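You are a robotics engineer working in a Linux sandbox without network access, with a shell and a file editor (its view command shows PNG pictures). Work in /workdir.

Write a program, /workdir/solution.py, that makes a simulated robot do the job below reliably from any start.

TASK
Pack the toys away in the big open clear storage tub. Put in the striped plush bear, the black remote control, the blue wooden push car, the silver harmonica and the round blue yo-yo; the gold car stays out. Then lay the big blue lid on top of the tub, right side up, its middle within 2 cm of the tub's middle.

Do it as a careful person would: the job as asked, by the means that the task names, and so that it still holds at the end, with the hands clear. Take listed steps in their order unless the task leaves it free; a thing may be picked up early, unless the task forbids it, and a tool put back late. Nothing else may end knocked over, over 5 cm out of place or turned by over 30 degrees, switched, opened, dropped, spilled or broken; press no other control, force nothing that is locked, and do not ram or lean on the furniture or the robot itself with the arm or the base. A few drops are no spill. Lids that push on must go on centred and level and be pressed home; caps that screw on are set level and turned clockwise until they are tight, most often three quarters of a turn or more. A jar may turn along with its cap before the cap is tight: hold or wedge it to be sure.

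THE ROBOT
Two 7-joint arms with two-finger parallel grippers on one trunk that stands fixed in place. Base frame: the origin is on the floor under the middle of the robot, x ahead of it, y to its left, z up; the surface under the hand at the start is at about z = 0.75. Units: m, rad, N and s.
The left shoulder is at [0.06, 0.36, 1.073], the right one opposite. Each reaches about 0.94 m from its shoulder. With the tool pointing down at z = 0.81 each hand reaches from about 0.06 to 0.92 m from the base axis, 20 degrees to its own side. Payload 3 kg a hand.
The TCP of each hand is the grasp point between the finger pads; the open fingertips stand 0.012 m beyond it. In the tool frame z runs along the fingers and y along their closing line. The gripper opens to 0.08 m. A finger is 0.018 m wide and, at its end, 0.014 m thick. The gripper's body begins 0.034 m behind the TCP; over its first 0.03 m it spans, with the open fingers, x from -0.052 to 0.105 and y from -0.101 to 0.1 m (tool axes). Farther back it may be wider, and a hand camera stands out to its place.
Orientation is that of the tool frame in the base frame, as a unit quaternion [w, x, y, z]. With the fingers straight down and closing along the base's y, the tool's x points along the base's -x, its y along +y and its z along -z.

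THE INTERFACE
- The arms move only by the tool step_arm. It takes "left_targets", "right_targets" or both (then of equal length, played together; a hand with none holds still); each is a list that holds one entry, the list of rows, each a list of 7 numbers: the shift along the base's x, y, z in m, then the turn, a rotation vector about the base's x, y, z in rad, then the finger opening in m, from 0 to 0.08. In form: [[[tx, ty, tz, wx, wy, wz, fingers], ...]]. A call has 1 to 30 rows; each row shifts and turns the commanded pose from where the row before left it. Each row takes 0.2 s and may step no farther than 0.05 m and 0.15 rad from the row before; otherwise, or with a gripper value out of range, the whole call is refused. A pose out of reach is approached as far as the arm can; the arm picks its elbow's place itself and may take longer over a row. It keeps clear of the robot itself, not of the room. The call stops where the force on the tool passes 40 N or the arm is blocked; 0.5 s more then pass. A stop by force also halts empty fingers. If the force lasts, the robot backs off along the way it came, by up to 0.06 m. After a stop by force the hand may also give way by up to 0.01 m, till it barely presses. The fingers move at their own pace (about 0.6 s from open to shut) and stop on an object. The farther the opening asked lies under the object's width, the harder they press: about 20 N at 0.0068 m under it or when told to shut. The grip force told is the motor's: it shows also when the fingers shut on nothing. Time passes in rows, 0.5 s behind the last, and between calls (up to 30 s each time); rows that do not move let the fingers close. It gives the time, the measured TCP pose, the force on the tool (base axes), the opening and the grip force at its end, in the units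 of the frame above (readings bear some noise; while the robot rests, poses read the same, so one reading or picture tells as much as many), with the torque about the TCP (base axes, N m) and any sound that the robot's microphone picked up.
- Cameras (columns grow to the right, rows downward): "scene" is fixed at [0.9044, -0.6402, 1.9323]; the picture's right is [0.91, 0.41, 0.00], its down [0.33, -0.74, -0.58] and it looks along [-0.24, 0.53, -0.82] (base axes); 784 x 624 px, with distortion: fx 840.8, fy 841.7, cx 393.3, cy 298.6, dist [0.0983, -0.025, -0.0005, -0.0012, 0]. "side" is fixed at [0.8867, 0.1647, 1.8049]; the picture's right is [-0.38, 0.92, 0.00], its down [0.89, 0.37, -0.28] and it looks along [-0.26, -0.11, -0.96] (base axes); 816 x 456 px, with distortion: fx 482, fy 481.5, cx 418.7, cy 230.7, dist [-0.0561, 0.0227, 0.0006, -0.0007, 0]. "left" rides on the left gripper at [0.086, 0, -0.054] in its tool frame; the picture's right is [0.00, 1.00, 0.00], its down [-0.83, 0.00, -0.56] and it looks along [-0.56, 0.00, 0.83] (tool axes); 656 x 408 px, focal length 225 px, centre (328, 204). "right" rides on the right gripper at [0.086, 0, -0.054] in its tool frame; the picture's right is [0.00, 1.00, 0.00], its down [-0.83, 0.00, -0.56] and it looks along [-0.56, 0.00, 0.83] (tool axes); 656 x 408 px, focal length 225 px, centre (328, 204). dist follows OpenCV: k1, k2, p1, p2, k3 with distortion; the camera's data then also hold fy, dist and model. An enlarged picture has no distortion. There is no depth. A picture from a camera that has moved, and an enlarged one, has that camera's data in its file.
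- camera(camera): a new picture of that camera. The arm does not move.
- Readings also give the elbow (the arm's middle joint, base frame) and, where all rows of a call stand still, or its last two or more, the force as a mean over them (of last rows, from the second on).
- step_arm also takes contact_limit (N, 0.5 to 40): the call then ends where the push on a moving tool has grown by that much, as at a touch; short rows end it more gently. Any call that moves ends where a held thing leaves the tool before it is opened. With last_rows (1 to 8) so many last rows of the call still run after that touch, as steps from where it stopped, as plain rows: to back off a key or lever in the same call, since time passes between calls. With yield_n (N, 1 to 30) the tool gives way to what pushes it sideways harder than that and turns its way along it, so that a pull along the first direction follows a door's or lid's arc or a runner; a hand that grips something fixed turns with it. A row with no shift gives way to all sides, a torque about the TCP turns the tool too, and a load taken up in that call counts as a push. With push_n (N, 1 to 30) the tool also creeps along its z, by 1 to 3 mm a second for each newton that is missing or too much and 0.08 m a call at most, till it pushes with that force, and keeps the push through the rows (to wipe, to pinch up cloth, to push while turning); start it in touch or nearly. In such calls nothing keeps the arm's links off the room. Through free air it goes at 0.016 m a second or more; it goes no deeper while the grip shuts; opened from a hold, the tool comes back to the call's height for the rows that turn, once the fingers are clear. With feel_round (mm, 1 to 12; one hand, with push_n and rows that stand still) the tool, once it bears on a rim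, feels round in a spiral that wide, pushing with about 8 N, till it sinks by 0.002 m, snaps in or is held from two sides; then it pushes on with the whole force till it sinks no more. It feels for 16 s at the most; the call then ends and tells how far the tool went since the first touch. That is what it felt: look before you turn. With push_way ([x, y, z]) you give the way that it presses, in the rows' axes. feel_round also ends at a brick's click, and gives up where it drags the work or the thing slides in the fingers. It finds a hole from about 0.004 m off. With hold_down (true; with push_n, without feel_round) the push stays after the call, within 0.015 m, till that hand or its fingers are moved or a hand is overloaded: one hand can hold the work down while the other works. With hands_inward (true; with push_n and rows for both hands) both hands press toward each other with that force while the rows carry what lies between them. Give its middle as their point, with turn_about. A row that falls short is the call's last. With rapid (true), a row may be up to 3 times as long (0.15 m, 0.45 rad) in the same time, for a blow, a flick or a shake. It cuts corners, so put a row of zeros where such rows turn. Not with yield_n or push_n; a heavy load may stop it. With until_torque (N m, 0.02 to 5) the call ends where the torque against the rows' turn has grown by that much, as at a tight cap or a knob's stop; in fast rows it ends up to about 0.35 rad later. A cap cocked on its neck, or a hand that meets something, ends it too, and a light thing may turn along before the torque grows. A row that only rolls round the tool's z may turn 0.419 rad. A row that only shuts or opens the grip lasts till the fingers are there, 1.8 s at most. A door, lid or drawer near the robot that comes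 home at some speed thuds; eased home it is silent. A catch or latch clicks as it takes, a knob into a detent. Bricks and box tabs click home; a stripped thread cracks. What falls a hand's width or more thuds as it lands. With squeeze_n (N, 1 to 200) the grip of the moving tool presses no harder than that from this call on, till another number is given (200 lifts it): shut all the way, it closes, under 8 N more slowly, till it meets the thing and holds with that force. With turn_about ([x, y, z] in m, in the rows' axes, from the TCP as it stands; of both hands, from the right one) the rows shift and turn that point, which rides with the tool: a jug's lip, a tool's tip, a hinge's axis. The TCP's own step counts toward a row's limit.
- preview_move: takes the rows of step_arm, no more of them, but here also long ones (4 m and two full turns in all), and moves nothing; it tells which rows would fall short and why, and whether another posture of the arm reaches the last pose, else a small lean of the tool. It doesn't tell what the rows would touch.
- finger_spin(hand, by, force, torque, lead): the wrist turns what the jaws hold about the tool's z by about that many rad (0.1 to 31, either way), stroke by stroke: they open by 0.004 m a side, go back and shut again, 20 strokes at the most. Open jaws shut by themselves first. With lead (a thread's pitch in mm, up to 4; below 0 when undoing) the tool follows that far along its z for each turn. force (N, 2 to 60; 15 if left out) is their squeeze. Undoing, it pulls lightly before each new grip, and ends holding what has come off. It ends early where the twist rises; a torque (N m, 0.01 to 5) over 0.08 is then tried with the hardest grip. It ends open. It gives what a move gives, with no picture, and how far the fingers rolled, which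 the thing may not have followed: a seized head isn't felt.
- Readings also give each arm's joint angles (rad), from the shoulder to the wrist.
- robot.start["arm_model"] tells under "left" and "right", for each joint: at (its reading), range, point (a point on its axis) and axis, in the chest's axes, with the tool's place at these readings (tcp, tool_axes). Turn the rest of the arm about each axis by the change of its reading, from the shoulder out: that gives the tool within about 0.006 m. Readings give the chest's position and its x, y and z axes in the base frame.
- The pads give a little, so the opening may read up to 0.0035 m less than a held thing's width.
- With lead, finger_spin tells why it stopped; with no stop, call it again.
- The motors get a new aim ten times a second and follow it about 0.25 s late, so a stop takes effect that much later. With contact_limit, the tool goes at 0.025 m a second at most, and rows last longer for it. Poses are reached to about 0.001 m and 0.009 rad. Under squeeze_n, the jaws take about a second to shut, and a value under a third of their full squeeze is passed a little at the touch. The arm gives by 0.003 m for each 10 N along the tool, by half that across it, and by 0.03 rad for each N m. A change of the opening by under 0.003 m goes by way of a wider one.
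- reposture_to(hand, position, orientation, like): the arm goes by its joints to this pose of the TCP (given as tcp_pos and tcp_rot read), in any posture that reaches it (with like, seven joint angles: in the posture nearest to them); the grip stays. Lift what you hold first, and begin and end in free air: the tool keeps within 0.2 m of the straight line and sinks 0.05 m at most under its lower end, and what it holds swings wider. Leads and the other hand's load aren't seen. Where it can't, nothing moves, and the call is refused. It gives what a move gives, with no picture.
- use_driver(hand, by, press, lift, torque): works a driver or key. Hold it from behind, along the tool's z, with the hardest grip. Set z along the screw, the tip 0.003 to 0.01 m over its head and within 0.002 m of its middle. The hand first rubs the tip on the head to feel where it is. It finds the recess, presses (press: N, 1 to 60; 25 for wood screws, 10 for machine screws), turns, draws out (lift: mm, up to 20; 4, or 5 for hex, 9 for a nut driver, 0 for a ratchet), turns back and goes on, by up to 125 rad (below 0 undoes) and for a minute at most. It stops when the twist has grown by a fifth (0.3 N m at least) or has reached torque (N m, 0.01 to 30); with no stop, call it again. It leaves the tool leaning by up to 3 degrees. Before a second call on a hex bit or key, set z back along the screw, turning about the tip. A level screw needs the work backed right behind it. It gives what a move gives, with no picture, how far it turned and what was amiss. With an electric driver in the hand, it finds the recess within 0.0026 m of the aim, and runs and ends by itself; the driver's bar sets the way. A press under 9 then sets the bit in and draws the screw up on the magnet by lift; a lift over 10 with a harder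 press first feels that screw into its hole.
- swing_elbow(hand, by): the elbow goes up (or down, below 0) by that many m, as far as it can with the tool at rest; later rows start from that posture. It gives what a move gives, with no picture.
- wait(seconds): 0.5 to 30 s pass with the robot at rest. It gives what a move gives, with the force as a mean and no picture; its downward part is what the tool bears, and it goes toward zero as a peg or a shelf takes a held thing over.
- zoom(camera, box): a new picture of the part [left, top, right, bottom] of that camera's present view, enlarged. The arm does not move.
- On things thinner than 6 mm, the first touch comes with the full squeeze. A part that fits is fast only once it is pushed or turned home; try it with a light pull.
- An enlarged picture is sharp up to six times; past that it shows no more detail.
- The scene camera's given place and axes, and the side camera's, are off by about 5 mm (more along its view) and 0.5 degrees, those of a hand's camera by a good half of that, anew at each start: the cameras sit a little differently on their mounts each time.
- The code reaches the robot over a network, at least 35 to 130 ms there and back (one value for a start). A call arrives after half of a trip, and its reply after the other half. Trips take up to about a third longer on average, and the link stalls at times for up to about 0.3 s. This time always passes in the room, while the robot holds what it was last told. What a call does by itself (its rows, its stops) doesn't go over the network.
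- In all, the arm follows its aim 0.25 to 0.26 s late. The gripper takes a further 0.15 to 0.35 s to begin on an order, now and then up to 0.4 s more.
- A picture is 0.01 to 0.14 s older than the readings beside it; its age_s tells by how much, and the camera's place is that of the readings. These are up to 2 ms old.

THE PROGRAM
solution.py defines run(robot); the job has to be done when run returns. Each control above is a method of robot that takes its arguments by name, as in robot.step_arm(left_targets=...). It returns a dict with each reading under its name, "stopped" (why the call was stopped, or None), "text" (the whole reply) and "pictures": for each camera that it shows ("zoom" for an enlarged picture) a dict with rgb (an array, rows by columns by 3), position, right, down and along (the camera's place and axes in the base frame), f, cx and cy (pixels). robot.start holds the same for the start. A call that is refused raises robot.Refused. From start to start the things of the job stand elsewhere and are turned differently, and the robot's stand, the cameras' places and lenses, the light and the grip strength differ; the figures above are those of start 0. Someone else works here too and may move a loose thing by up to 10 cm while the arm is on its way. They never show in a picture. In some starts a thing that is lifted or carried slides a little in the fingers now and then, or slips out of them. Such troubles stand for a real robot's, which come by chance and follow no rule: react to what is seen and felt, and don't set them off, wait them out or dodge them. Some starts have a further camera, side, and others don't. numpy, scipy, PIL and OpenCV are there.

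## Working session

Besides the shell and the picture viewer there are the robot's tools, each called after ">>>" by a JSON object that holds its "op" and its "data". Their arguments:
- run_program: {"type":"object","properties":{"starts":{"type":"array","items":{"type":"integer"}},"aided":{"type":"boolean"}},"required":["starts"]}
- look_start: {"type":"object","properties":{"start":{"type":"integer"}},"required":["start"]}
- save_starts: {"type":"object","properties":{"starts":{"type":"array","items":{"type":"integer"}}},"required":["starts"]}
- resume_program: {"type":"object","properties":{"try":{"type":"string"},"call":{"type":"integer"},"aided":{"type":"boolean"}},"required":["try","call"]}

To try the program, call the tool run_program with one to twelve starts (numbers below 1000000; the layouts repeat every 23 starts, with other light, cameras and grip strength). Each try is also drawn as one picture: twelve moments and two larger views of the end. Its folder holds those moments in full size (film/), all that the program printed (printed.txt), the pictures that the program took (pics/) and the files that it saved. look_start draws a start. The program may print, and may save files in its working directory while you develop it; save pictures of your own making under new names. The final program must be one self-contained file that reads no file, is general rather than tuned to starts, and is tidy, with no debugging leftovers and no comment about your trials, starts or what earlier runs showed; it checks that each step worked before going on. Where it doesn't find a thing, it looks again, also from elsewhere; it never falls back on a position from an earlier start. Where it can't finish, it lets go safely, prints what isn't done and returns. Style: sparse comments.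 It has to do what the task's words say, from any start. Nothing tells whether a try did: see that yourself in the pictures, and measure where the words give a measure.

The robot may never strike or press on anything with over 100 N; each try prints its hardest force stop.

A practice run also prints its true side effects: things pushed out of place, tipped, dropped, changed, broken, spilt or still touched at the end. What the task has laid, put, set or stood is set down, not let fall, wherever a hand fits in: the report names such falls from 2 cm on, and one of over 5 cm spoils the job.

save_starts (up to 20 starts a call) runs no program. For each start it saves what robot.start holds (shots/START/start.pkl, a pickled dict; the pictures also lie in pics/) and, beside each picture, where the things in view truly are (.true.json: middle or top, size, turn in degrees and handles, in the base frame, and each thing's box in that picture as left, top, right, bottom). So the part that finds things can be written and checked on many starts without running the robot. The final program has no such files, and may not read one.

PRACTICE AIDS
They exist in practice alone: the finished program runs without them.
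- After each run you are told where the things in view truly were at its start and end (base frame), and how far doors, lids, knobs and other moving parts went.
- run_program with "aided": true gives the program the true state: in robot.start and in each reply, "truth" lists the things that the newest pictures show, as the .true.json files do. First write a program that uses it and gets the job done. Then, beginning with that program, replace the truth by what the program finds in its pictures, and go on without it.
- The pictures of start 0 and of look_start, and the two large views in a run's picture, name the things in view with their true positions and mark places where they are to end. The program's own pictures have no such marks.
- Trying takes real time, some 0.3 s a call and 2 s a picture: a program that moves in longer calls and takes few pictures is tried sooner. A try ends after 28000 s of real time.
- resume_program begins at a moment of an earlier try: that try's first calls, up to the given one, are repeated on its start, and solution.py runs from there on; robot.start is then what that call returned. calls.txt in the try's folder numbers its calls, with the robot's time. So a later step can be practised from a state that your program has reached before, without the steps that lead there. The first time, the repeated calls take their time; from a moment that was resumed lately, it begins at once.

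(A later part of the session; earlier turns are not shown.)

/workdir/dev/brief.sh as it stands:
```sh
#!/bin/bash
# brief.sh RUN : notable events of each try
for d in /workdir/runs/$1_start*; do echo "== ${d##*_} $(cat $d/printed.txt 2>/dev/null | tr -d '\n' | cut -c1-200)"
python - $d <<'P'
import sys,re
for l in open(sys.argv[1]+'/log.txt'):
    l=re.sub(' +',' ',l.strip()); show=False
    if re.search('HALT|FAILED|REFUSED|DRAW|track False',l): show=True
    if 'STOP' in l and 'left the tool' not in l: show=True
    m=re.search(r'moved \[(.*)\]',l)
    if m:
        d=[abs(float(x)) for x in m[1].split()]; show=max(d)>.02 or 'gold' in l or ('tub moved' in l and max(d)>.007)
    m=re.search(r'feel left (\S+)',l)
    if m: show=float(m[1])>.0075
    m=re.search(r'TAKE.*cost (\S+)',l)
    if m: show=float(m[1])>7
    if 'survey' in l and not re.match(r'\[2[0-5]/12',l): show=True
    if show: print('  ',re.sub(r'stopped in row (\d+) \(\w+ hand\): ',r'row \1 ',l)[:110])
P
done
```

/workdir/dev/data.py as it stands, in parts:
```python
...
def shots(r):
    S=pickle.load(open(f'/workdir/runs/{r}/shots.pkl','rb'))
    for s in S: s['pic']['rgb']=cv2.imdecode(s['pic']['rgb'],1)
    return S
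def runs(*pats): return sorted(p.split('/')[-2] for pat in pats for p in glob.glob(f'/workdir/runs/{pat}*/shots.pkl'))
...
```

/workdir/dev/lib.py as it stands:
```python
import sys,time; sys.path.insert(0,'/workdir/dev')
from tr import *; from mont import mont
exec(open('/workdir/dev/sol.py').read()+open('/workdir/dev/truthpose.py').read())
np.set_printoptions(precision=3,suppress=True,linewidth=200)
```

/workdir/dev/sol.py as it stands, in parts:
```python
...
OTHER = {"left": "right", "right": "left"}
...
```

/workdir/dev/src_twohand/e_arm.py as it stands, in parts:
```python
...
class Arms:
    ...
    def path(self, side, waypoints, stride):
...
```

>>> {"op": "run_program", "data": {"starts": [247,122,137,99,22,109,154,249,246,87], "aided": true}}

```text
start 247: the program ran to its end; ended at 445 s after 187 calls; force stops 0; side effects: none; picture: runs/035_start247/film.png
truly, at the start (base frame, m): striped plush bear middle [0.604, -0.209, 0.78]; clear storage tub middle [0.49, 0.078, 0.804], turned -90.0 degrees; blue wooden push car middle [0.719, 0.204, 0.785], turned -30.0 degrees; black remote control middle [0.759, -0.182, 0.765], turned -62.0 degrees; yo-yo middle [0.88, 0.12, 0.768], turned -3.0 degrees; harmonica middle [0.881, -0.022, 0.76], turned 166.0 degrees; blue tub lid middle [0.37, -0.242, 0.757], turned -90.0 degrees; rear push car wheels middle [0.686, 0.223, 0.766], turned to 0.0 degrees (shut 0.0, open 360.0); battery middle [0.56, 0.285, 0.761], turned 3.0 degrees; battery middle [0.56, 0.32, 0.761], turned 0.0 degrees; white battery tray middle [0.56, 0.32, 0.757], turned -90.0 degrees; front push car wheels middle [0.752, 0.185, 0.766], turned to 0.0 degrees (shut 0.0, open 360.0); battery middle [0.56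, 0.355, 0.761], turned -3.0 degrees; kitchen scale tare button middle [0.729, 0.32, 0.769], slid to -0.0 (shut 0.0, open 0.002)
truly, at the end (base frame, m): striped plush bear middle [0.483, 0.01, 0.785]; clear storage tub middle [0.487, 0.079, 0.804], turned -90.0 degrees; blue wooden push car middle [0.479, 0.132, 0.789], turned -179.0 degrees; black remote control middle [0.451, 0.082, 0.769], turned 0.0 degrees; yo-yo middle [0.544, 0.069, 0.772], turned -27.0 degrees; harmonica middle [0.451, 0.077, 0.795], turned -178.0 degrees; blue tub lid middle [0.487, 0.079, 0.857], turned -88.0 degrees; sponge middle [0.55, 0.495, 0.766]; plastic cup middle [0.675, 0.52, 0.8], turned -90.0 degrees; rear axle middle [0.663, -0.484, 0.765], turned to -0.0 degrees (shut 0.0, open 360.0); surface spray bottle trigger middle [0.844, 0.52, 0.93], turned to -0.0 degrees (shut 0.0, open 20.0); right car door middle [0.721, -0.516, 0.779], turned to 0.0 degrees (shut 0.0, open 60.0); small steel screwdriver middle [0.691, -0.587, 0.754], turned -149.0 degrees; gold toy car middle [0.715, -0.483, 0.781], turned -89.0 degrees; left car door middle [0.72, -0.449, 0.779], turned to 0.0 degrees (shut 0.0, open 60.0); microfibre cloth middle [0.501, 0.809, 0.743], its own corners [[0.346, 0.968, 0.744], [0.343, 0.665, 0.744], [0.647, 0.657, 0.743], [0.649, 0.959, 0.746]], 100% lying open
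truly, parts that move: rear push car wheels turns from 0 (shut) to 360 (open) degrees: 0 at the start, -4.7 to 0 on the way, -4.7 at the end; front push car wheels turns from 0 (shut) to 360 (open) degrees: 0 at the start, -4.8 to 0 on the way, -4.4 at the end; kitchen scale tare button slides from 0 (shut) to 2 (open) mm: -0 at the start, -0 to -0 on the way, -0 at the end; rear axle turns from 0 (shut) to 360 (open) degrees: -0 at the start, -0 to -0 on the way, -0 at the end; orange forward key slides from 0 (shut) to 2 (open) mm: -0 at the start, -0 to -0 on the way, -0 at the end; black reverse key slides from 0 (shut) to 2 (open) mm: -0 at the start, -0 to -0 on the way, -0 at the end; surface spray bottle trigger turns from 0 (shut) to 20 (open) degrees: -0 at the start, -0 to -0 on the way, -0 at the end; left car door turns from 0 (shut) to 60 (open) degrees: 0 at the start, 0 to 0 on the way, 0 at the end

start 122: the program ran to its end; ended at 457 s after 200 calls; force stops 0; side effects: blue tub lid was let fall 3 cm into its place; picture: runs/035_start122/film.png
truly, at the start (base frame, m): striped plush bear middle [0.641, -0.214, 0.78]; clear storage tub middle [0.57, 0.151, 0.804], turned 86.0 degrees; blue wooden push car middle [0.742, 0.348, 0.785], turned -33.0 degrees; black remote control middle [0.771, -0.181, 0.765], turned -108.0 degrees; yo-yo middle [0.884, 0.127, 0.768], turned 110.0 degrees; harmonica middle [0.884, 0.028, 0.76], turned 141.0 degrees; blue tub lid middle [0.401, -0.14, 0.757], turned -90.0 degrees; battery middle [0.56, 0.435, 0.761], turned 3.0 degrees; rear push car wheels middle [0.71, 0.369, 0.766], turned to 0.0 degrees (shut 0.0, open 360.0); black reverse key middle [0.758, -0.175, 0.766],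 slid to -0.0 (shut 0.0, open 0.002); battery middle [0.56, 0.47, 0.761], turned 0.0 degrees; left car door middle [0.751, -0.348, 0.779], turned to 0.0 degrees (shut 0.0, open 60.0); white battery tray middle [0.56, 0.47, 0.757], turned -90.0 degrees; orange forward key middle [0.766, -0.145, 0.767], slid to -0.0 (shut 0.0, open 0.002); rear axle middle [0.694, -0.382, 0.765], turned to -0.0 degrees (shut 0.0, open 360.0); front push car wheels middle [0.774, 0.327, 0.766], turned to 0.0 degrees (shut 0.0, open 360.0)
truly, at the end (base frame, m): striped plush bear middle [0.574, 0.217, 0.785]; clear storage tub middle [0.57, 0.148, 0.804], turned 86.0 degrees; blue wooden push car middle [0.557, 0.095, 0.789], turned -179.0 degrees; black remote control middle [0.534, 0.15, 0.769], turned -4.0 degrees; yo-yo middle [0.638, 0.17, 0.772], turned -124.0 degrees; harmonica middle [0.527, 0.151, 0.795], turned 177.0 degrees; blue tub lid middle [0.57, 0.148, 0.857], turned -93.0 degrees; sponge middle [0.55, 0.645, 0.766]; plastic cup middle [0.675, 0.67, 0.8], turned -90.0 degrees; battery middle [0.56, 0.505, 0.761], turned -3.0 degrees; battery middle [0.56, 0.47, 0.761], turned 0.0 degrees; white battery tray middle [0.56, 0.47, 0.757], turned -90.0 degrees; battery middle [0.56, 0.435, 0.761], turned 3.0 degrees; surface spray bottle trigger middle [0.844, 0.67, 0.93], turned to -0.0 degrees (shut 0.0, open 20.0); kitchen scale tare button middle [0.729, 0.47, 0.769], slid to -0.0 (shut 0.0, open 0.002); small steel screwdriver middle [0.721, -0.485, 0.754], turned -149.0 degrees
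truly, parts that move: rear push car wheels turns from 0 (shut) to 360 (open) degrees: 0 at the start, -8.7 to 0 on the way, -1.7 at the end; black reverse key slides from 0 (shut) to 2 (open) mm: -0 at the start, -0 to -0 on the way, -0 at the end; left car door turns from 0 (shut) to 60 (open) degrees: 0 at the start, 0 to 0 on the way, 0 at the end; orange forward key slides from 0 (shut) to 2 (open) mm: -0 at the start, -0 to -0 on the way, -0 at the end; rear axle turns from 0 (shut) to 360 (open) degrees: -0 at the start, -0 to -0 on the way, -0 at the end; front push car wheels turns from 0 (shut) to 360 (open) degrees: 0 at the start, -6.4 to 0 on the way, -0.2 at the end; right car door turns from 0 (shut) to 60 (open) degrees: 0 at the start, 0 to 0 on the way, 0 at the end; left front wheel turns from 0 (shut) to 360 (open) degrees: 0 at the start, 0 to 0 on the way, 0 at the end

start 137: the program ran to its end; ended at 505 s after 205 calls; force stops 0; side effects: none; picture: runs/035_start137/film.png
truly, at the start (base frame, m): striped plush bear middle [0.543, -0.238, 0.78]; clear storage tub middle [0.482, 0.014, 0.804], turned -86.0 degrees; blue wooden push car middle [0.639, 0.301, 0.785], turned 84.0 degrees; black remote control middle [0.703, -0.382, 0.765], turned -25.0 degrees; yo-yo middle [0.918, -0.113, 0.768], turned 62.0 degrees; harmonica middle [0.772, -0.024, 0.76], turned -100.0 degrees; blue tub lid middle [0.317, -0.29, 0.757], turned -90.0 degrees; rear push car wheels middle [0.635, 0.263, 0.766], turned to 0.0 degrees (shut 0.0, open 360.0); battery middle [0.56, 0.285, 0.761], turned 3.0 degrees; front push car wheels middle [0.643, 0.339, 0.766], turned to 0.0 degrees (shut 0.0, open 360.0); kitchen scale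 tare button middle [0.729, 0.32, 0.769], slid to -0.0 (shut 0.0, open 0.002); battery middle [0.56, 0.32, 0.761], turned 0.0 degrees; white battery tray middle [0.56, 0.32, 0.757], turned -90.0 degrees; battery middle [0.56, 0.355, 0.761], turned -3.0 degrees
truly, at the end (base frame, m): striped plush bear middle [0.478, 0.084, 0.785]; clear storage tub middle [0.482, 0.015, 0.804], turned -86.0 degrees; blue wooden push car middle [0.493, -0.034, 0.789], turned 4.0 degrees; black remote control middle [0.515, 0.014, 0.769], turned -176.0 degrees; yo-yo middle [0.415, 0.01, 0.772], turned 54.0 degrees; harmonica middle [0.525, 0.012, 0.796], turned -177.0 degrees; blue tub lid middle [0.482, 0.015, 0.857], turned -87.0 degrees; sponge middle [0.55, 0.495, 0.766]; plastic cup middle [0.675, 0.52, 0.8], turned -90.0 degrees; right car door middle [0.668, -0.564, 0.779], turned to 0.0 degrees (shut 0.0, open 60.0); gold toy car middle [0.662, -0.531, 0.781], turned -89.0 degrees; left car door middle [0.667, -0.497, 0.779], turned to 0.0 degrees (shut 0.0, open 60.0); small steel screwdriver middle [0.638, -0.635, 0.754], turned -149.0 degrees; surface spray bottle trigger middle [0.844, 0.52, 0.93], turned to -0.0 degrees (shut 0.0, open 20.0); left front wheel middle [0.714, -0.494, 0.765], turned to 0.0 degrees (shut 0.0, open 360.0); microfibre cloth middle [0.501, 0.809, 0.743], its own corners [[0.346, 0.968, 0.744], [0.343, 0.665, 0.744], [0.647, 0.657, 0.743], [0.649, 0.959, 0.746]], 100% lying open
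truly, parts that move: rear push car wheels turns from 0 (shut) to 360 (open) degrees: 0 at the start, 0 to 6.2 on the way, 5.5 at the end; front push car wheels turns from 0 (shut) to 360 (open) degrees: 0 at the start, 0 to 6.9 on the way, 6.5 at the end; kitchen scale tare button slides from 0 (shut) to 2 (open) mm: -0 at the start, -0 to -0 on the way, -0 at the end; orange forward key slides from 0 (shut) to 2 (open) mm: -0 at the start, -0 to -0 on the way, -0 at the end; black reverse key slides from 0 (shut) to 2 (open) mm: -0 at the start, -0 to -0 on the way, -0 at the end; surface spray bottle trigger turns from 0 (shut) to 20 (open) degrees: -0 at the start, -0 to -0 on the way, -0 at the end; left car door turns from 0 (shut) to 60 (open) degrees: 0 at the start, 0 to 0 on the way, 0 at the end; rear axle turns from 0 (shut) to 360 (open) degrees: -0 at the start, -0 to -0 on the way, -0 at the end

start 99: the program ran to its end; ended at 430 s after 178 calls; force stops 0; side effects: none; picture: runs/035_start99/film.png
truly, at the start (base frame, m): striped plush bear middle [0.641, -0.214, 0.78]; clear storage tub middle [0.57, 0.151, 0.804], turned 86.0 degrees; blue wooden push car middle [0.742, 0.348, 0.785], turned -33.0 degrees; black remote control middle [0.771, -0.181, 0.765], turned -108.0 degrees; yo-yo middle [0.884, 0.127, 0.768], turned 110.0 degrees; harmonica middle [0.884, 0.028, 0.76], turned 141.0 degrees; blue tub lid middle [0.401, -0.14, 0.757], turned -90.0 degrees; battery middle [0.56, 0.435, 0.761], turned 3.0 degrees; rear push car wheels middle [0.71, 0.369, 0.766], turned to 0.0 degrees (shut 0.0, open 360.0); battery middle [0.56, 0.47, 0.761], turned 0.0 degrees; black reverse key middle [0.758, -0.175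, 0.766], slid to -0.0 (shut 0.0, open 0.002); white battery tray middle [0.56, 0.47, 0.757], turned -90.0 degrees; rear axle middle [0.694, -0.382, 0.765], turned to -0.0 degrees (shut 0.0, open 360.0); orange forward key middle [0.766, -0.145, 0.767], slid to -0.0 (shut 0.0, open 0.002); battery middle [0.56, 0.505, 0.761], turned -3.0 degrees; left car door middle [0.751, -0.347, 0.779], turned to 0.0 degrees (shut 0.0, open 60.0)
truly, at the end (base frame, m): striped plush bear middle [0.576, 0.221, 0.785]; clear storage tub middle [0.571, 0.153, 0.804], turned 86.0 degrees; blue wooden push car middle [0.554, 0.103, 0.789], turned -179.0 degrees; black remote control middle [0.534, 0.152, 0.769], turned -5.0 degrees; yo-yo middle [0.636, 0.156, 0.772], turned 99.0 degrees; harmonica middle [0.524, 0.155, 0.795], turned 176.0 degrees; blue tub lid middle [0.571, 0.152, 0.857], turned -93.0 degrees; sponge middle [0.55, 0.645, 0.766]; plastic cup middle [0.675, 0.67, 0.8], turned -90.0 degrees; battery middle [0.56, 0.505, 0.761], turned -3.0 degrees; battery middle [0.56, 0.47, 0.761], turned 0.0 degrees; white battery tray middle [0.56, 0.47, 0.757], turned -90.0 degrees; battery middle [0.56, 0.435, 0.761], turned 3.0 degrees; kitchen scale tare button middle [0.729, 0.47, 0.769], slid to -0.0 (shut 0.0, open 0.002); small steel screwdriver middle [0.721, -0.485, 0.754], turned -149.0 degrees; rear axle middle [0.694, -0.382, 0.765], turned to -0.0 degrees (shut 0.0, open 360.0)
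truly, parts that move: rear push car wheels turns from 0 (shut) to 360 (open) degrees: 0 at the start, 0 to 12.2 on the way, 12.2 at the end; black reverse key slides from 0 (shut) to 2 (open) mm: -0 at the start, -0 to -0 on the way, -0 at the end; rear axle turns from 0 (shut) to 360 (open) degrees: -0 at the start, -0 to -0 on the way, -0 at the end; orange forward key slides from 0 (shut) to 2 (open) mm: -0 at the start, -0 to -0 on the way, -0 at the end; left car door turns from 0 (shut) to 60 (open) degrees: 0 at the start, 0 to 0 on the way, 0 at the end; front push car wheels turns from 0 (shut) to 360 (open) degrees: 0 at the start, -1.2 to 9 on the way, 8 at the end; right car door turns from 0 (shut) to 60 (open) degrees: 0 at the start, 0 to 0 on the way, 0 at the end; left front wheel turns from 0 (shut) to 360 (open) degrees: 0 at the start, 0 to 0 on the way, 0 at the end

start 22: the program ran to its end; ended at 662 s after 280 calls; force stops 0; side effects: none; picture: runs/035_start22/film.png
truly, at the start (base frame, m): striped plush bear middle [0.543, -0.238, 0.78]; clear storage tub middle [0.482, 0.014, 0.804], turned -86.0 degrees; blue wooden push car middle [0.639, 0.301, 0.785], turned 84.0 degrees; black remote control middle [0.703, -0.382, 0.765], turned -25.0 degrees; yo-yo middle [0.918, -0.113, 0.768], turned 62.0 degrees; harmonica middle [0.772, -0.024, 0.76], turned -100.0 degrees; blue tub lid middle [0.317, -0.29, 0.757], turned -90.0 degrees; rear push car wheels middle [0.635, 0.263, 0.766], turned to 0.0 degrees (shut 0.0, open 360.0); battery middle [0.56, 0.285, 0.761], turned 3.0 degrees; battery middle [0.56, 0.32, 0.761], turned 0.0 degrees; white battery tray middle [0.56, 0.32, 0.757], turned -90.0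 degrees; front push car wheels middle [0.643, 0.339, 0.766], turned to 0.0 degrees (shut 0.0, open 360.0); battery middle [0.56, 0.355, 0.761], turned -3.0 degrees; orange forward key middle [0.667, -0.383, 0.767], slid to -0.0 (shut 0.0, open 0.002); kitchen scale tare button middle [0.729, 0.32, 0.769], slid to -0.0 (shut 0.0, open 0.002); black reverse key middle [0.696, -0.394, 0.766], slid to -0.0 (shut 0.0, open 0.002)
truly, at the end (base frame, m): striped plush bear middle [0.42, -0.005, 0.787]; clear storage tub middle [0.482, 0.015, 0.804], turned -86.0 degrees; blue wooden push car middle [0.537, 0.007, 0.789], turned -85.0 degrees; black remote control middle [0.486, -0.009, 0.769], turned 94.0 degrees; yo-yo middle [0.449, 0.08, 0.772], turned 147.0 degrees; harmonica middle [0.483, -0.027, 0.795], turned -85.0 degrees; blue tub lid middle [0.482, 0.015, 0.857], turned -88.0 degrees; sponge middle [0.55, 0.495, 0.766]; plastic cup middle [0.675, 0.52, 0.8], turned -90.0 degrees; rear axle middle [0.61, -0.532, 0.765], turned to -0.0 degrees (shut 0.0, open 360.0); right car door middle [0.668, -0.564, 0.779], turned to 0.0 degrees (shut 0.0, open 60.0); gold toy car middle [0.662, -0.531, 0.781], turned -89.0 degrees; left car door middle [0.667, -0.497, 0.779], turned to 0.0 degrees (shut 0.0, open 60.0); small steel screwdriver middle [0.638, -0.635, 0.754], turned -149.0 degrees; surface spray bottle trigger middle [0.844, 0.52, 0.93], turned to -0.0 degrees (shut 0.0, open 20.0); right front wheel middle [0.716, -0.567, 0.765], turned to 0.0 degrees (shut 0.0, open 360.0)
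truly, parts that move: rear push car wheels turns from 0 (shut) to 360 (open) degrees: 0 at the start, -6.3 to 16.5 on the way, 16.5 at the end; front push car wheels turns from 0 (shut) to 360 (open) degrees: 0 at the start, -11.7 to 9.1 on the way, 9.1 at the end; orange forward key slides from 0 (shut) to 2 (open) mm: -0 at the start, -0 to -0 on the way, -0 at the end; kitchen scale tare button slides from 0 (shut) to 2 (open) mm: -0 at the start, -0 to -0 on the way, -0 at the end; black reverse key slides from 0 (shut) to 2 (open) mm: -0 at the start, -0 to -0 on the way, -0 at the end; surface spray bottle trigger turns from 0 (shut) to 20 (open) degrees: -0 at the start, -0 to -0 on the way, -0 at the end; left car door turns from 0 (shut) to 60 (open) degrees: 0 at the start, 0 to 0 on the way, 0 at the end; rear axle turns from 0 (shut) to 360 (open) degrees: -0 at the start, -0 to -0 on the way, -0 at the end

start 109: the program ran to its end; ended at 485 s after 206 calls; force stops 0; side effects: none; picture: runs/035_start109/film.png
truly, at the start (base frame, m): striped plush bear middle [0.604, -0.209, 0.78]; clear storage tub middle [0.49, 0.078, 0.804], turned -90.0 degrees; blue wooden push car middle [0.719, 0.204, 0.785], turned -30.0 degrees; black remote control middle [0.759, -0.182, 0.765], turned -62.0 degrees; yo-yo middle [0.88, 0.12, 0.768], turned -3.0 degrees; harmonica middle [0.881, -0.022, 0.76], turned 166.0 degrees; blue tub lid middle [0.37, -0.242, 0.757], turned -90.0 degrees; battery middle [0.56, 0.285, 0.761], turned 3.0 degrees; battery middle [0.56, 0.32, 0.761], turned 0.0 degrees; rear push car wheels middle [0.686, 0.223, 0.766], turned to 0.0 degrees (shut 0.0, open 360.0); white battery tray middle [0.56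, 0.32, 0.757], turned -90.0 degrees; battery middle [0.56, 0.355, 0.761], turned -3.0 degrees; front push car wheels middle [0.752, 0.185, 0.766], turned to 0.0 degrees (shut 0.0, open 360.0); kitchen scale tare button middle [0.729, 0.32, 0.769], slid to -0.0 (shut 0.0, open 0.002); left car door middle [0.72, -0.449, 0.779], turned to 0.0 degrees (shut 0.0, open 60.0)
truly, at the end (base frame, m): striped plush bear middle [0.494, 0.147, 0.785]; clear storage tub middle [0.49, 0.079, 0.804], turned -90.0 degrees; blue wooden push car middle [0.499, 0.022, 0.789], turned 0.0 degrees; black remote control middle [0.526, 0.075, 0.769], turned 179.0 degrees; yo-yo middle [0.427, 0.077, 0.772], turned -165.0 degrees; harmonica middle [0.528, 0.074, 0.795], turned 180.0 degrees; blue tub lid middle [0.49, 0.079, 0.857], turned -88.0 degrees; sponge middle [0.55, 0.495, 0.766]; plastic cup middle [0.675, 0.52, 0.8], turned -90.0 degrees; surface spray bottle trigger middle [0.844, 0.52, 0.93], turned to -0.0 degrees (shut 0.0, open 20.0); rear axle middle [0.663, -0.484, 0.765], turned to -0.0 degrees (shut 0.0, open 360.0); right car door middle [0.721, -0.516, 0.779], turned to 0.0 degrees (shut 0.0, open 60.0); small steel screwdriver middle [0.691, -0.587, 0.754], turned -149.0 degrees; gold toy car middle [0.715, -0.483, 0.781], turned -89.0 degrees; left car door middle [0.72, -0.449, 0.779], turned to 0.0 degrees (shut 0.0, open 60.0); microfibre cloth middle [0.501, 0.809, 0.743], its own corners [[0.346, 0.968, 0.744], [0.343, 0.665, 0.744], [0.647, 0.657, 0.743], [0.649, 0.959, 0.746]], 100% lying open
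truly, parts that move: rear push car wheels turns from 0 (shut) to 360 (open) degrees: 0 at the start, -19.1 to 0 on the way, -14.6 at the end; front push car wheels turns from 0 (shut) to 360 (open) degrees: 0 at the start, -13.8 to 0 on the way, -9.2 at the end; kitchen scale tare button slides from 0 (shut) to 2 (open) mm: -0 at the start, -0 to -0 on the way, -0 at the end; left car door turns from 0 (shut) to 60 (open) degrees: 0 at the start, 0 to 0 on the way, 0 at the end; rear axle turns from 0 (shut) to 360 (open) degrees: -0 at the start, -0 to -0 on the way, -0 at the end; orange forward key slides from 0 (shut) to 2 (open) mm: -0 at the start, -0 to -0 on the way, -0 at the end; black reverse key slides from 0 (shut) to 2 (open) mm: -0 at the start, -0 to -0 on the way, -0 at the end; surface spray bottle trigger turns from 0 (shut) to 20 (open) degrees: -0 at the start, -0 to -0 on the way, -0 at the end

start 154: the program ran to its end; ended at 626 s after 266 calls; force stops 0; side effects: none; picture: runs/035_start154/film.png
truly, at the start (base frame, m): striped plush bear middle [0.587, -0.162, 0.78]; clear storage tub middle [0.556, 0.192, 0.804], turned 172.0 degrees; blue wooden push car middle [0.773, 0.149, 0.785], turned 87.0 degrees; black remote control middle [0.756, -0.26, 0.765], turned -6.0 degrees; yo-yo middle [0.896, 0.031, 0.768], turned 78.0 degrees; harmonica middle [0.768, -0.097, 0.76], turned 129.0 degrees; blue tub lid middle [0.37, -0.23, 0.757], turned -90.0 degrees
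truly, at the end (base frame, m): striped plush bear middle [0.493, 0.218, 0.784]; clear storage tub middle [0.557, 0.196, 0.804], turned 172.0 degrees; blue wooden push car middle [0.615, 0.194, 0.789], turned 81.0 degrees; black remote control middle [0.57, 0.222, 0.772], turned -99.0 degrees; yo-yo middle [0.536, 0.132, 0.772], turned 111.0 degrees; harmonica middle [0.565, 0.227, 0.796], turned 82.0 degrees; blue tub lid middle [0.557, 0.197, 0.857], turned -98.0 degrees; sponge middle [0.55, 0.595, 0.766]; plastic cup middle [0.675, 0.62, 0.8], turned -90.0 degrees; battery middle [0.56, 0.455, 0.761], turned -3.0 degrees; surface spray bottle trigger middle [0.844, 0.62, 0.93], turned to -0.0 degrees (shut 0.0, open 20.0); battery middle [0.56, 0.42, 0.761], turned 0.0 degrees; rear axle middle [0.663, -0.471, 0.765], turned to -0.0 degrees (shut 0.0, open 360.0); right car door middle [0.721, -0.504, 0.779], turned to 0.0 degrees (shut 0.0, open 60.0); white battery tray middle [0.56, 0.42, 0.757], turned -90.0 degrees; small steel screwdriver middle [0.69, -0.575, 0.754], turned -149.0 degrees
truly, parts that move: rear axle turns from 0 (shut) to 360 (open) degrees: -0 at the start, -0 to -0 on the way, -0 at the end; left car door turns from 0 (shut) to 60 (open) degrees: 0 at the start, 0 to 0 on the way, 0 at the end; front push car wheels turns from 0 (shut) to 360 (open) degrees: 0 at the start, -35.5 to 0 on the way, -35.5 at the end; kitchen scale tare button slides from 0 (shut) to 2 (open) mm: -0 at the start, -0 to -0 on the way, -0 at the end; orange forward key slides from 0 (shut) to 2 (open) mm: -0 at the start, -0 to -0 on the way, -0 at the end; black reverse key slides from 0 (shut) to 2 (open) mm: -0 at the start, -0 to -0 on the way, -0 at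 the end; rear push car wheels turns from 0 (shut) to 360 (open) degrees: 0 at the start, -21.8 to 0 on the way, -21.8 at the end; clear pencil case lid turns from 0 (shut) to 110 (open) degrees: 134.7 at the start, 134.7 to 134.7 on the way, 134.7 at the end

start 249: the program ran to its end; ended at 431 s after 173 calls; force stops 0; side effects: none; picture: runs/035_start249/film.png
truly, at the start (base frame, m): striped plush bear middle [0.609, -0.276, 0.78]; clear storage tub middle [0.454, 0.13, 0.804], turned -90.0 degrees; blue wooden push car middle [0.626, 0.071, 0.785], turned -108.0 degrees; black remote control middle [0.743, -0.233, 0.765], turned -60.0 degrees; yo-yo middle [0.855, -0.012, 0.768], turned 80.0 degrees; harmonica middle [0.622, -0.091, 0.76], turned 54.0 degrees; blue tub lid middle [0.334, -0.19, 0.757], turned -90.0 degrees; rear push car wheels middle [0.638, 0.107, 0.766], turned to 0.0 degrees (shut 0.0, open 360.0); front push car wheels middle [0.614, 0.035, 0.766], turned to 0.0 degrees (shut 0.0, open 360.0); battery middle [0.56, 0.385, 0.761], turned 3.0 degrees; left car door middle [0.685, -0.398, 0.779], turned to 0.0 degrees (shut 0.0, open 60.0); orange forward key middle [0.712, -0.213, 0.767], slid to -0.0 (shut 0.0, open 0.002); black reverse key middle [0.73, -0.238, 0.766], slid to -0.0 (shut 0.0, open 0.002); gold toy car middle [0.68, -0.431, 0.781], turned -89.0 degrees; rear axle middle [0.628, -0.432, 0.765], turned to -0.0 degrees (shut 0.0, open 360.0); battery middle [0.56, 0.42, 0.761], turned 0.0 degrees
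truly, at the end (base frame, m): striped plush bear middle [0.463, 0.064, 0.786]; clear storage tub middle [0.456, 0.132, 0.804], turned -89.0 degrees; blue wooden push car middle [0.468, 0.19, 0.789], turned -3.0 degrees; black remote control middle [0.488, 0.135, 0.769], turned -180.0 degrees; yo-yo middle [0.401, 0.121, 0.772], turned -71.0 degrees; harmonica middle [0.49, 0.134, 0.795], turned 0.0 degrees; blue tub lid middle [0.456, 0.131, 0.857], turned -90.0 degrees; sponge middle [0.55, 0.595, 0.766]; plastic cup middle [0.675, 0.62, 0.8], turned -90.0 degrees; battery middle [0.56, 0.455, 0.761], turned -3.0 degrees; surface spray bottle trigger middle [0.844, 0.62, 0.93], turned to -0.0 degrees (shut 0.0, open 20.0); small steel screwdriver middle [0.655, -0.535, 0.754], turned -149.0 degrees; battery middle [0.56, 0.42, 0.761], turned 0.0 degrees; right car door middle [0.686, -0.465, 0.779], turned to 0.0 degrees (shut 0.0, open 60.0); rear axle middle [0.628, -0.432, 0.765], turned to -0.0 degrees (shut 0.0, open 360.0); white battery tray middle [0.56, 0.42, 0.757], turned -90.0 degrees
truly, parts that move: rear push car wheels turns from 0 (shut) to 360 (open) degrees: 0 at the start, -15.5 to 0 on the way, -5 at the end; front push car wheels turns from 0 (shut) to 360 (open) degrees: 0 at the start, -23.5 to 0 on the way, -14.2 at the end; left car door turns from 0 (shut) to 60 (open) degrees: 0 at the start, 0 to 0 on the way, 0 at the end; orange forward key slides from 0 (shut) to 2 (open) mm: -0 at the start, -0 to -0 on the way, -0 at the end; black reverse key slides from 0 (shut) to 2 (open) mm: -0 at the start, -0 to -0 on the way, -0 at the end; rear axle turns from 0 (shut) to 360 (open) degrees: -0 at the start, -0 to -0 on the way, -0 at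 the end; left front wheel turns from 0 (shut) to 360 (open) degrees: 0 at the start, 0 to 0 on the way, 0 at the end; clear pencil case lid turns from 0 (shut) to 110 (open) degrees: 134.7 at the start, 134.7 to 134.7 on the way, 134.7 at the end

start 246: the program ran to its end; ended at 508 s after 214 calls; force stops 0; side effects: none; picture: runs/035_start246/film.png
truly, at the start (base frame, m): striped plush bear middle [0.588, -0.162, 0.78]; clear storage tub middle [0.556, 0.192, 0.804], turned 172.0 degrees; blue wooden push car middle [0.773, 0.149, 0.785], turned 87.0 degrees; black remote control middle [0.756, -0.259, 0.765], turned -6.0 degrees; yo-yo middle [0.896, 0.031, 0.768], turned 78.0 degrees; harmonica middle [0.768, -0.097, 0.76], turned 129.0 degrees; blue tub lid middle [0.37, -0.23, 0.757], turned -90.0 degrees; orange forward key middle [0.722, -0.272, 0.767], slid to -0.0 (shut 0.0, open 0.002); left car door middle [0.72, -0.436, 0.779], turned to 0.0 degrees (shut 0.0, open 60.0); front push car wheels middle [0.775, 0.187, 0.766], turned to 0.0 degrees (shut 0.0, open 360.0); battery middle [0.56, 0.385, 0.761], turned 3.0 degrees; gold toy car middle [0.715, -0.47, 0.781], turned -89.0 degrees; rear push car wheels middle [0.771, 0.111, 0.766], turned to 0.0 degrees (shut 0.0, open 360.0); left front wheel middle [0.767, -0.433, 0.765], turned to 0.0 degrees (shut 0.0, open 360.0); rear axle middle [0.663, -0.471, 0.765], turned to -0.0 degrees (shut 0.0, open 360.0); battery middle [0.56, 0.42, 0.761], turned 0.0 degrees
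truly, at the end (base frame, m): striped plush bear middle [0.482, 0.21, 0.785]; clear storage tub middle [0.55, 0.203, 0.804], turned 174.0 degrees; blue wooden push car middle [0.608, 0.19, 0.789], turned -99.0 degrees; black remote control middle [0.549, 0.178, 0.769], turned 86.0 degrees; yo-yo middle [0.547, 0.265, 0.772], turned 166.0 degrees; harmonica middle [0.55, 0.163, 0.795], turned -96.0 degrees; blue tub lid middle [0.549, 0.203, 0.857], turned -96.0 degrees; sponge middle [0.55, 0.595, 0.766]; plastic cup middle [0.675, 0.62, 0.8], turned -90.0 degrees; battery middle [0.56, 0.455, 0.761], turned -3.0 degrees; battery middle [0.56, 0.42, 0.761], turned 0.0 degrees; rear axle middle [0.663, -0.471, 0.765], turned to -0.0 degrees (shut 0.0, open 360.0); right car door middle [0.721, -0.503, 0.779], turned to 0.0 degrees (shut 0.0, open 60.0); white battery tray middle [0.56, 0.42, 0.757], turned -90.0 degrees; small steel screwdriver middle [0.691, -0.575, 0.754], turned -149.0 degrees; gold toy car middle [0.715, -0.47, 0.781], turned -89.0 degrees
truly, parts that move: orange forward key slides from 0 (shut) to 2 (open) mm: -0 at the start, -0 to -0 on the way, -0 at the end; left car door turns from 0 (shut) to 60 (open) degrees: 0 at the start, 0 to 0 on the way, 0 at the end; front push car wheels turns from 0 (shut) to 360 (open) degrees: 0 at the start, -5.3 to 0 on the way, -2 at the end; rear push car wheels turns from 0 (shut) to 360 (open) degrees: 0 at the start, -5.1 to 0 on the way, -2 at the end; left front wheel turns from 0 (shut) to 360 (open) degrees: 0 at the start, 0 to 0 on the way, 0 at the end; rear axle turns from 0 (shut) to 360 (open) degrees: -0 at the start, -0 to -0 on the way, -0 at the end; kitchen scale tare button slides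 from 0 (shut) to 2 (open) mm: -0 at the start, -0 to -0 on the way, -0 at the end; black reverse key slides from 0 (shut) to 2 (open) mm: -0 at the start, -0 to -0 on the way, -0 at the end

start 87: the program ran to its end; ended at 546 s after 238 calls; force stops 0; side effects: none; picture: runs/035_start87/film.png
truly, at the start (base frame, m): striped plush bear middle [0.646, -0.153, 0.78]; clear storage tub middle [0.471, 0.121, 0.804], turned 60.0 degrees; blue wooden push car middle [0.899, 0.225, 0.785], turned -146.0 degrees; black remote control middle [0.771, -0.352, 0.765], turned 5.0 degrees; yo-yo middle [0.701, 0.213, 0.768], turned -158.0 degrees; harmonica middle [0.876, 0.047, 0.76], turned -172.0 degrees; blue tub lid middle [0.401, -0.19, 0.757], turned -90.0 degrees; battery middle [0.56, 0.385, 0.761], turned 3.0 degrees; battery middle [0.56, 0.42, 0.761], turned 0.0 degrees; white battery tray middle [0.56, 0.42, 0.757], turned -90.0 degrees; battery middle [0.56, 0.455, 0.761], turned -3.0 degrees; kitchen scale tare button middle [0.729, 0.42, 0.769], slid to -0.0 (shut 0.0, open 0.002); sponge middle [0.55, 0.595, 0.766]; kitchen scale middle [0.815, 0.475, 0.759], turned -90.0 degrees; plastic cup middle [0.675, 0.62, 0.8], turned -90.0 degrees; surface spray bottle trigger middle [0.844, 0.62, 0.93], turned to -0.0 degrees (shut 0.0, open 20.0)
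truly, at the end (base frame, m): striped plush bear middle [0.414, 0.148, 0.785]; clear storage tub middle [0.473, 0.118, 0.804], turned 60.0 degrees; blue wooden push car middle [0.514, 0.089, 0.789], turned -116.0 degrees; black remote control middle [0.461, 0.093, 0.769], turned 59.0 degrees; yo-yo middle [0.505, 0.176, 0.772], turned -147.0 degrees; harmonica middle [0.458, 0.083, 0.795], turned -120.0 degrees; blue tub lid middle [0.474, 0.118, 0.857], turned -121.0 degrees; sponge middle [0.55, 0.595, 0.766]; plastic cup middle [0.675, 0.62, 0.8], turned -90.0 degrees; battery middle [0.56, 0.455, 0.761], turned -3.0 degrees; surface spray bottle trigger middle [0.844, 0.62, 0.93], turned to -0.0 degrees (shut 0.0, open 20.0); battery middle [0.56, 0.42, 0.761], turned 0.0 degrees; white battery tray middle [0.56, 0.42, 0.757], turned -90.0 degrees; battery middle [0.56, 0.385, 0.761], turned 3.0 degrees; rear axle middle [0.695, -0.432, 0.765], turned to 0.7 degrees (shut 0.0, open 360.0); small steel screwdriver middle [0.722, -0.535, 0.754], turned -149.0 degrees
truly, parts that move: kitchen scale tare button slides from 0 (shut) to 2 (open) mm: -0 at the start, -0 to -0 on the way, -0 at the end; surface spray bottle trigger turns from 0 (shut) to 20 (open) degrees: -0 at the start, -0 to -0 on the way, -0 at the end; rear axle turns from 0 (shut) to 360 (open) degrees: -0 at the start, -0 to 0.7 on the way, 0.7 at the end; orange forward key slides from 0 (shut) to 2 (open) mm: -0 at the start, -0 to -0 on the way, -0 at the end; left car door turns from 0 (shut) to 60 (open) degrees: 0 at the start, 0 to 0 on the way, 0 at the end; black reverse key slides from 0 (shut) to 2 (open) mm: -0 at the start, -0 to -0 on the way, -0 at the end; front push car wheels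 turns from 0 (shut) to 360 (open) degrees: 0 at the start, -20.9 to 1.2 on the way, -20.9 at the end; clear pencil case lid turns from 0 (shut) to 110 (open) degrees: 134.7 at the start, 134.7 to 134.7 on the way, 134.7 at the end
```

```bash
cd /workdir; dev/brief.sh 035; for d in runs/035_start*; do echo "== $d"; sed -n '/TAKE lid/,$p' $d/log.txt | grep -E "width|feel|held|STOP" | cut -c1-110 | tr -s ' ' | tr '\n' '|'; echo; done
```

```text
== start109 
   [54/20] t 123 black remote control moved [-0.043 -0.031 0. ] tilt 0
   [59/22] HALT the remote control is not where it was
   [117/36] TAKE harmonica right cost 19.068 grip (0.034 0.000 2) lean [ 0. -30.]
   [127/38] DRAW [-0.134 -0.136 0. ] 0.046
   [200/58] track False tub e[ 0 -1] y-0
== start122 
   [104/32] DRAW [-0.065 0.243 0. ] 0.041
   [137/42] t 325 yo-yo moved [-0.045 0.004 0. ] tilt 0
   [138/42] t 330 yo-yo moved [-0.048 0.004 0. ] tilt 0
   [143/44] HALT the yo-yo is not where it was
   [186/57] HALT row 9 the held thing left the tool; the commanded pose is now the measured o
== start137 
   [97/31] HALT row 9 the held thing left the tool; the commanded pose is now the measured
   [129/40] TAKE yo-yo right cost 19.506 grip (0.006 0.000 2) lean [ 10. -41.]
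   [139/42] DRAW [-0.16 -0.097 0. ] 0.056
   [142/42] feel left 0.011
== start154 
   [56/21] HALT row 11 the held thing left the tool; the commanded pose is now the measured
   [72/26] HALT the remote control lies otherwise
   [146/43] TAKE yo-yo left cost 10.179 grip (0.016 0.000 6.500) lean [-14. -31.]
   [158/45] DRAW [-0.137 -0.14 0. ] 0.039
   [184/51] HALT row 8 the held thing left the tool; the commanded pose is now the measured
   [205/57] HALT row 7 the held thing left the tool; the commanded pose is now the measured
== start22 
   [58/21] HALT row 8 the held thing left the tool; the commanded pose is now the measured
   [133/37] HALT row 11 the held thing left the tool; the commanded pose is now the measured
   [158/43] HALT row 12 the held thing left the tool; the commanded pose is now the measured
   [198/52] TAKE yo-yo right cost 20.054 grip (0.006 0.000 2) lean [ -8. -46.]
   [206/54] DRAW [-0.159 -0.097 0. ] 0.056
== start246 
   [80/27] feel left 0.008
   [95/31] HALT row 11 the held thing left the tool; the commanded pose is now the measured
   [132/40] TAKE yo-yo left cost 10.449 grip (0.015 0.000 4.800) lean [-11. -33.]
   [140/42] t 333 clear storage tub moved [-0.008 0.011 0. ] tilt 0
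   [144/42] DRAW [-0.137 -0.142 0. ] 0.051
== start247 
   [106/32] DRAW [-0.123 0.053 0. ] 0.045
== start249 
   [155/43] track False tub e[0 1] y0
   [159/45] track False tub e[0 0] y-0
== start87 
   [47/19] TAKE remote control right cost 12.338 grip (0.024 0.000 0.000) lean [ 0. -0.]
   [54/21] DRAW [-0.043 0.053 0. ] 0.028
   [104/32] DRAW [-0.079 0.015 0. ] 0.002
   [146/44] DRAW [-0.139 -0.146 0. ] 0.002
== start99 
   [104/32] DRAW [-0.064 0.243 0. ] 0.041
   [168/51] track False tub e[0 0] y0
   [172/52] track False tub e[-1 -2] y0
== runs/035_start109
[186/54] width 0.016|[192/55] held lid e[-1 0 0] y-1 t10/9 s0.83|[194/56] held lid e[-1 -1 1] y-2 t0/2 s0.79|[196/57] held lid e[-1 -4 1] y-2 t3/2 s0.93|[197/57] feel left 0.005|
== runs/035_start122
[177/55] width 0.015|[183/56] held lid e[0 0 1] y0 t10/8 s0.93|[185/57] held lid e[ 0 -1 1] y0 t1/2 s0.82|[186/57] STOP stopped in row 9 (left hand): the held thing left the tool; the commanded pose is now the mea|[186/57] HALT stopped in row 9 (left hand): the held thing left the tool; the commanded pose is now the measur|
== runs/035_start137
[187/53] width 0.015|[191/54] held lid e[-1 -1 0] y1 t11/10 s0.91|[193/55] held lid e[-1 -1 0] y1 t1/1 s0.81|[195/56] held lid e[ 1 -2 0] y1 t1/1 s0.95|[196/56] feel left 0.004|
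== runs/035_start154
[244/68] width 0.016|[250/69] held lid e[-1 -1 0] y-0 t4/3 s0.92|[252/70] held lid e[-1 -2 0] y-0 t1/0 s0.84|[254/71] held lid e[-1 -1 -1] y-0 t1/0 s0.94|[255/71] feel left 0.004|
== runs/035_start22
[262/65] width 0.016|[266/66] held lid e[ 0 -1 0] y0 t11/10 s0.93|[268/67] held lid e[ 0 -1 0] y1 t0/1 s0.85|[270/68] held lid e[ 0 -1 -1] y1 t0/1 s0.95|[271/68] feel left 0.004|
== runs/035_start246
[192/53] width 0.015|[198/54] held lid e[ 0 -1 0] y-0 t8/8 s0.93|[200/55] held lid e[-1 -2 1] y0 t1/0 s0.85|[202/56] held lid e[ 0 -1 0] y0 t0/1 s0.95|[203/56] feel left 0.003|
== runs/035_start247
[169/49] width 0.016|[173/50] held lid e[-1 -3 1] y1 t15/14 s0.81|[175/51] held lid e[ 0 -2 3] y-0 t5/5 s0.85|[177/52] held lid e[-1 -4 1] y-0 t2/2 s0.94|[178/52] feel left 0.004|
== runs/035_start249
[149/42] width 0.016|[155/43] held lid e[-1 2 0] y0 t10/9 s0.84|[157/44] held lid e[-1 5 2] y-0 t1/1 s0.86|[159/45] held lid e[-1 4 2] y-1 t1/1 s0.91|[160/45] feel left 0.005|
== runs/035_start87
[218/60] width 0.016|[222/61] held lid e[0 3 1] y1 t12/11 s0.88|[224/62] held lid e[0 2 2] y1 t0/1 s0.89|[226/63] held lid e[0 2 1] y1 t1/1 s0.94|[227/63] feel left 0.005|
== runs/035_start99
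[158/48] width 0.016|[164/49] held lid e[ 0 -1 0] y-1 t9/8 s0.89|[166/50] held lid e[ 0 -2 0] y-1 t0/1 s0.80|[168/51] held lid e[-1 -2 0] y-1 t1/1 s0.93|[169/51] feel left 0.004|
```

```bash
cd /workdir; sed -n 175,192p runs/035_start122/calls.txt | cut -c1-160; python - <<'E'
import sys; sys.path.insert(0,'/workdir/dev')
from data import *
for r in runs('016','018','020','035'):
    S=pickle.load(open(f'/workdir/runs/{r}/shots.pkl','rb'))
    out=[]
    for s in S:
        if s['tag'].endswith('cover'):
            o=OTHER[s['side']]; L=s['last']; t=s['truth']['blue tub lid']
            if L[o+'_width']<.02: out.append('t%.0f w%.1f F%.0f z%.0f/%.0f ti%s'%(L['clock'],L[o+'_width']*1e3,L[o+'_gripper_force'],(t['centre'][2]-.857)*1e3,(L[o+'_tcp_pos'][2]-.857)*1e3,t.get('tilt')))
    print(r,' | '.join(out))
E
```

```text
175 410.2 s step_arm
176 410.2 s camera
177 411.7 s step_arm
178 418.2 s step_arm
179 420.6 s step_arm
180 421.3 s step_arm
181 422.9 s reposture_to
182 427.3 s step_arm
183 427.3 s camera
184 429.8 s step_arm
185 429.8 s camera
186 432.2 s step_arm
187 436.6 s step_arm
188 437.6 s wait
189 438.7 s wait
190 439.8 s step_arm
191 441.9 s step_arm
192 445.3 s step_arm
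016_start12 t400 w15.2 F23 z72/113 ti14 | t403 w12.3 F23 z70/80 ti2 | t406 w12.2 F23 z20/31 ti2
016_start22 t511 w15.1 F38 z81/111 ti10 | t513 w15.1 F38 z69/80 ti0 | t516 w15.1 F38 z20/29 ti1
016_start45 t531 w14.7 F32 z84/114 ti9 | t534 w14.7 F32 z72/81 ti1 | t537 w14.7 F32 z21/31 ti1
016_start62 t459 w11.3 F35 z92/116 ti4 | t462 w11.3 F35 z70/85 ti0 | t464 w11.3 F35 z22/36 ti1
016_start80 t448 w14.8 F44 z88/115 ti7 | t451 w14.8 F44 z69/81 ti0 | t454 w14.8 F43 z21/33 ti0
016_start84 t426 w14.7 F34 z88/114 ti7 | t429 w14.7 F34 z70/81 ti1 | t432 w14.7 F34 z20/31 ti0
016_start85 t413 w15.1 F27 z75/113 ti13 | t416 w15.1 F27 z71/81 ti1 | t419 w15.1 F27 z22/32 ti1
016_start87 t494 w11.0 F39 z89/115 ti4 | t496 w11.0 F39 z68/83 ti1 | t499 w11.0 F39 z19/33 ti1
018_start105 t433 w15.2 F34 z81/113 ti10 | t436 w15.2 F34 z68/79 ti1 | t439 w15.2 F34 z20/30 ti0
018_start106 t425 w11.5 F34 z90/114 ti4 | t428 w11.5 F35 z69/81 ti1 | t431 w11.5 F34 z21/33 ti2
018_start107 t405 w14.4 F43 z88/114 ti7 | t408 w14.3 F44 z70/82 ti0 | t411 w14.3 F43 z21/32 ti0
018_start109 t637 w14.9 F42 z84/113 ti9 | t639 w14.9 F42 z69/82 ti1 | t642 w14.9 F41 z19/31 ti1
018_start112 t397 w11.9 F22 z86/115 ti7 | t400 w11.9 F22 z69/83 ti1 | t402 w11.9 F22 z22/35 ti1
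018_start113 t435 w12.2 F20 z85/116 ti8 | t437 w12.2 F20 z69/83 ti1 | t440 w12.2 F20 z21/33 ti1
018_start116 t561 w14.6 F33 z82/113 ti9 | t563 w14.5 F33 z68/80 ti0 | t566 w14.5 F34 z19/31 ti0
018_start99 t480 w15.1 F33 z84/113 ti8 | t482 w15.1 F33 z71/81 ti0 | t485 w15.1 F34 z21/31 ti0
020_start109 t548 w14.9 F41 z81/112 ti10 | t551 w14.9 F41 z68/79 ti1 | t554 w14.9 F41 z19/31 ti0
020_start122 t632 w15.1 F31 z77/113 ti12 | t635 w15.1 F31 z71/82 ti0 | t637 w15.1 F31 z21/32 ti0
020_start131 t541 w15.4 F27 z76/112 ti12 | t544 w15.4 F27 z71/81 ti1 | t547 w15.4 F27 z22/31 ti2
020_start132 t431 w14.8 F40 z83/113 ti9 | t434 w14.8 F41 z71/81 ti1 | t437 w14.8 F40 z21/32 ti1
020_start137 t598 w11.1 F36 z87/113 ti5 | t601 w11.1 F36 z68/81 ti2 | t604 w11.1 F36 z19/32 ti1
020_start154 
035_start109 t458 w14.9 F41 z85/114 ti9 | t461 w14.9 F42 z69/78 ti2 | t464 w14.9 F41 z20/29 ti2
035_start122 t427 w12.2 F31 z83/114 ti8 | t430 w12.2 F30 z71/82 ti2
035_start137 t476 w15.0 F36 z80/113 ti10 | t478 w15.0 F36 z68/79 ti1 | t481 w15.0 F36 z19/28 ti1
035_start154 t599 w15.6 F43 z96/113 ti3 | t601 w15.6 F43 z69/79 ti0 | t604 w15.6 F43 z18/28 ti0
035_start22 t632 w15.1 F38 z82/114 ti10 | t635 w15.1 F38 z70/80 ti1 | t638 w15.1 F38 z19/29 ti1
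035_start246 t480 w15.0 F34 z89/116 ti8 | t482 w15.0 F34 z70/81 ti0 | t485 w15.0 F34 z21/31 ti1
035_start247 t418 w14.7 F23 z73/115 ti14 | t421 w12.5 F23 z78/81 ti5 | t424 w12.4 F23 z19/31 ti2
035_start249 t395 w15.1 F41 z83/113 ti9 | t398 w15.1 F41 z71/79 ti1 | t401 w15.1 F41 z19/28 ti1
035_start87 t516 w14.9 F38 z78/112 ti11 | t518 w14.9 F39 z67/77 ti1 | t521 w14.9 F39 z18/28 ti1
035_start99 t403 w15.2 F33 z87/115 ti8 | t406 w15.2 F33 z71/79 ti1 | t409 w15.2 F33 z23/31 ti1
```

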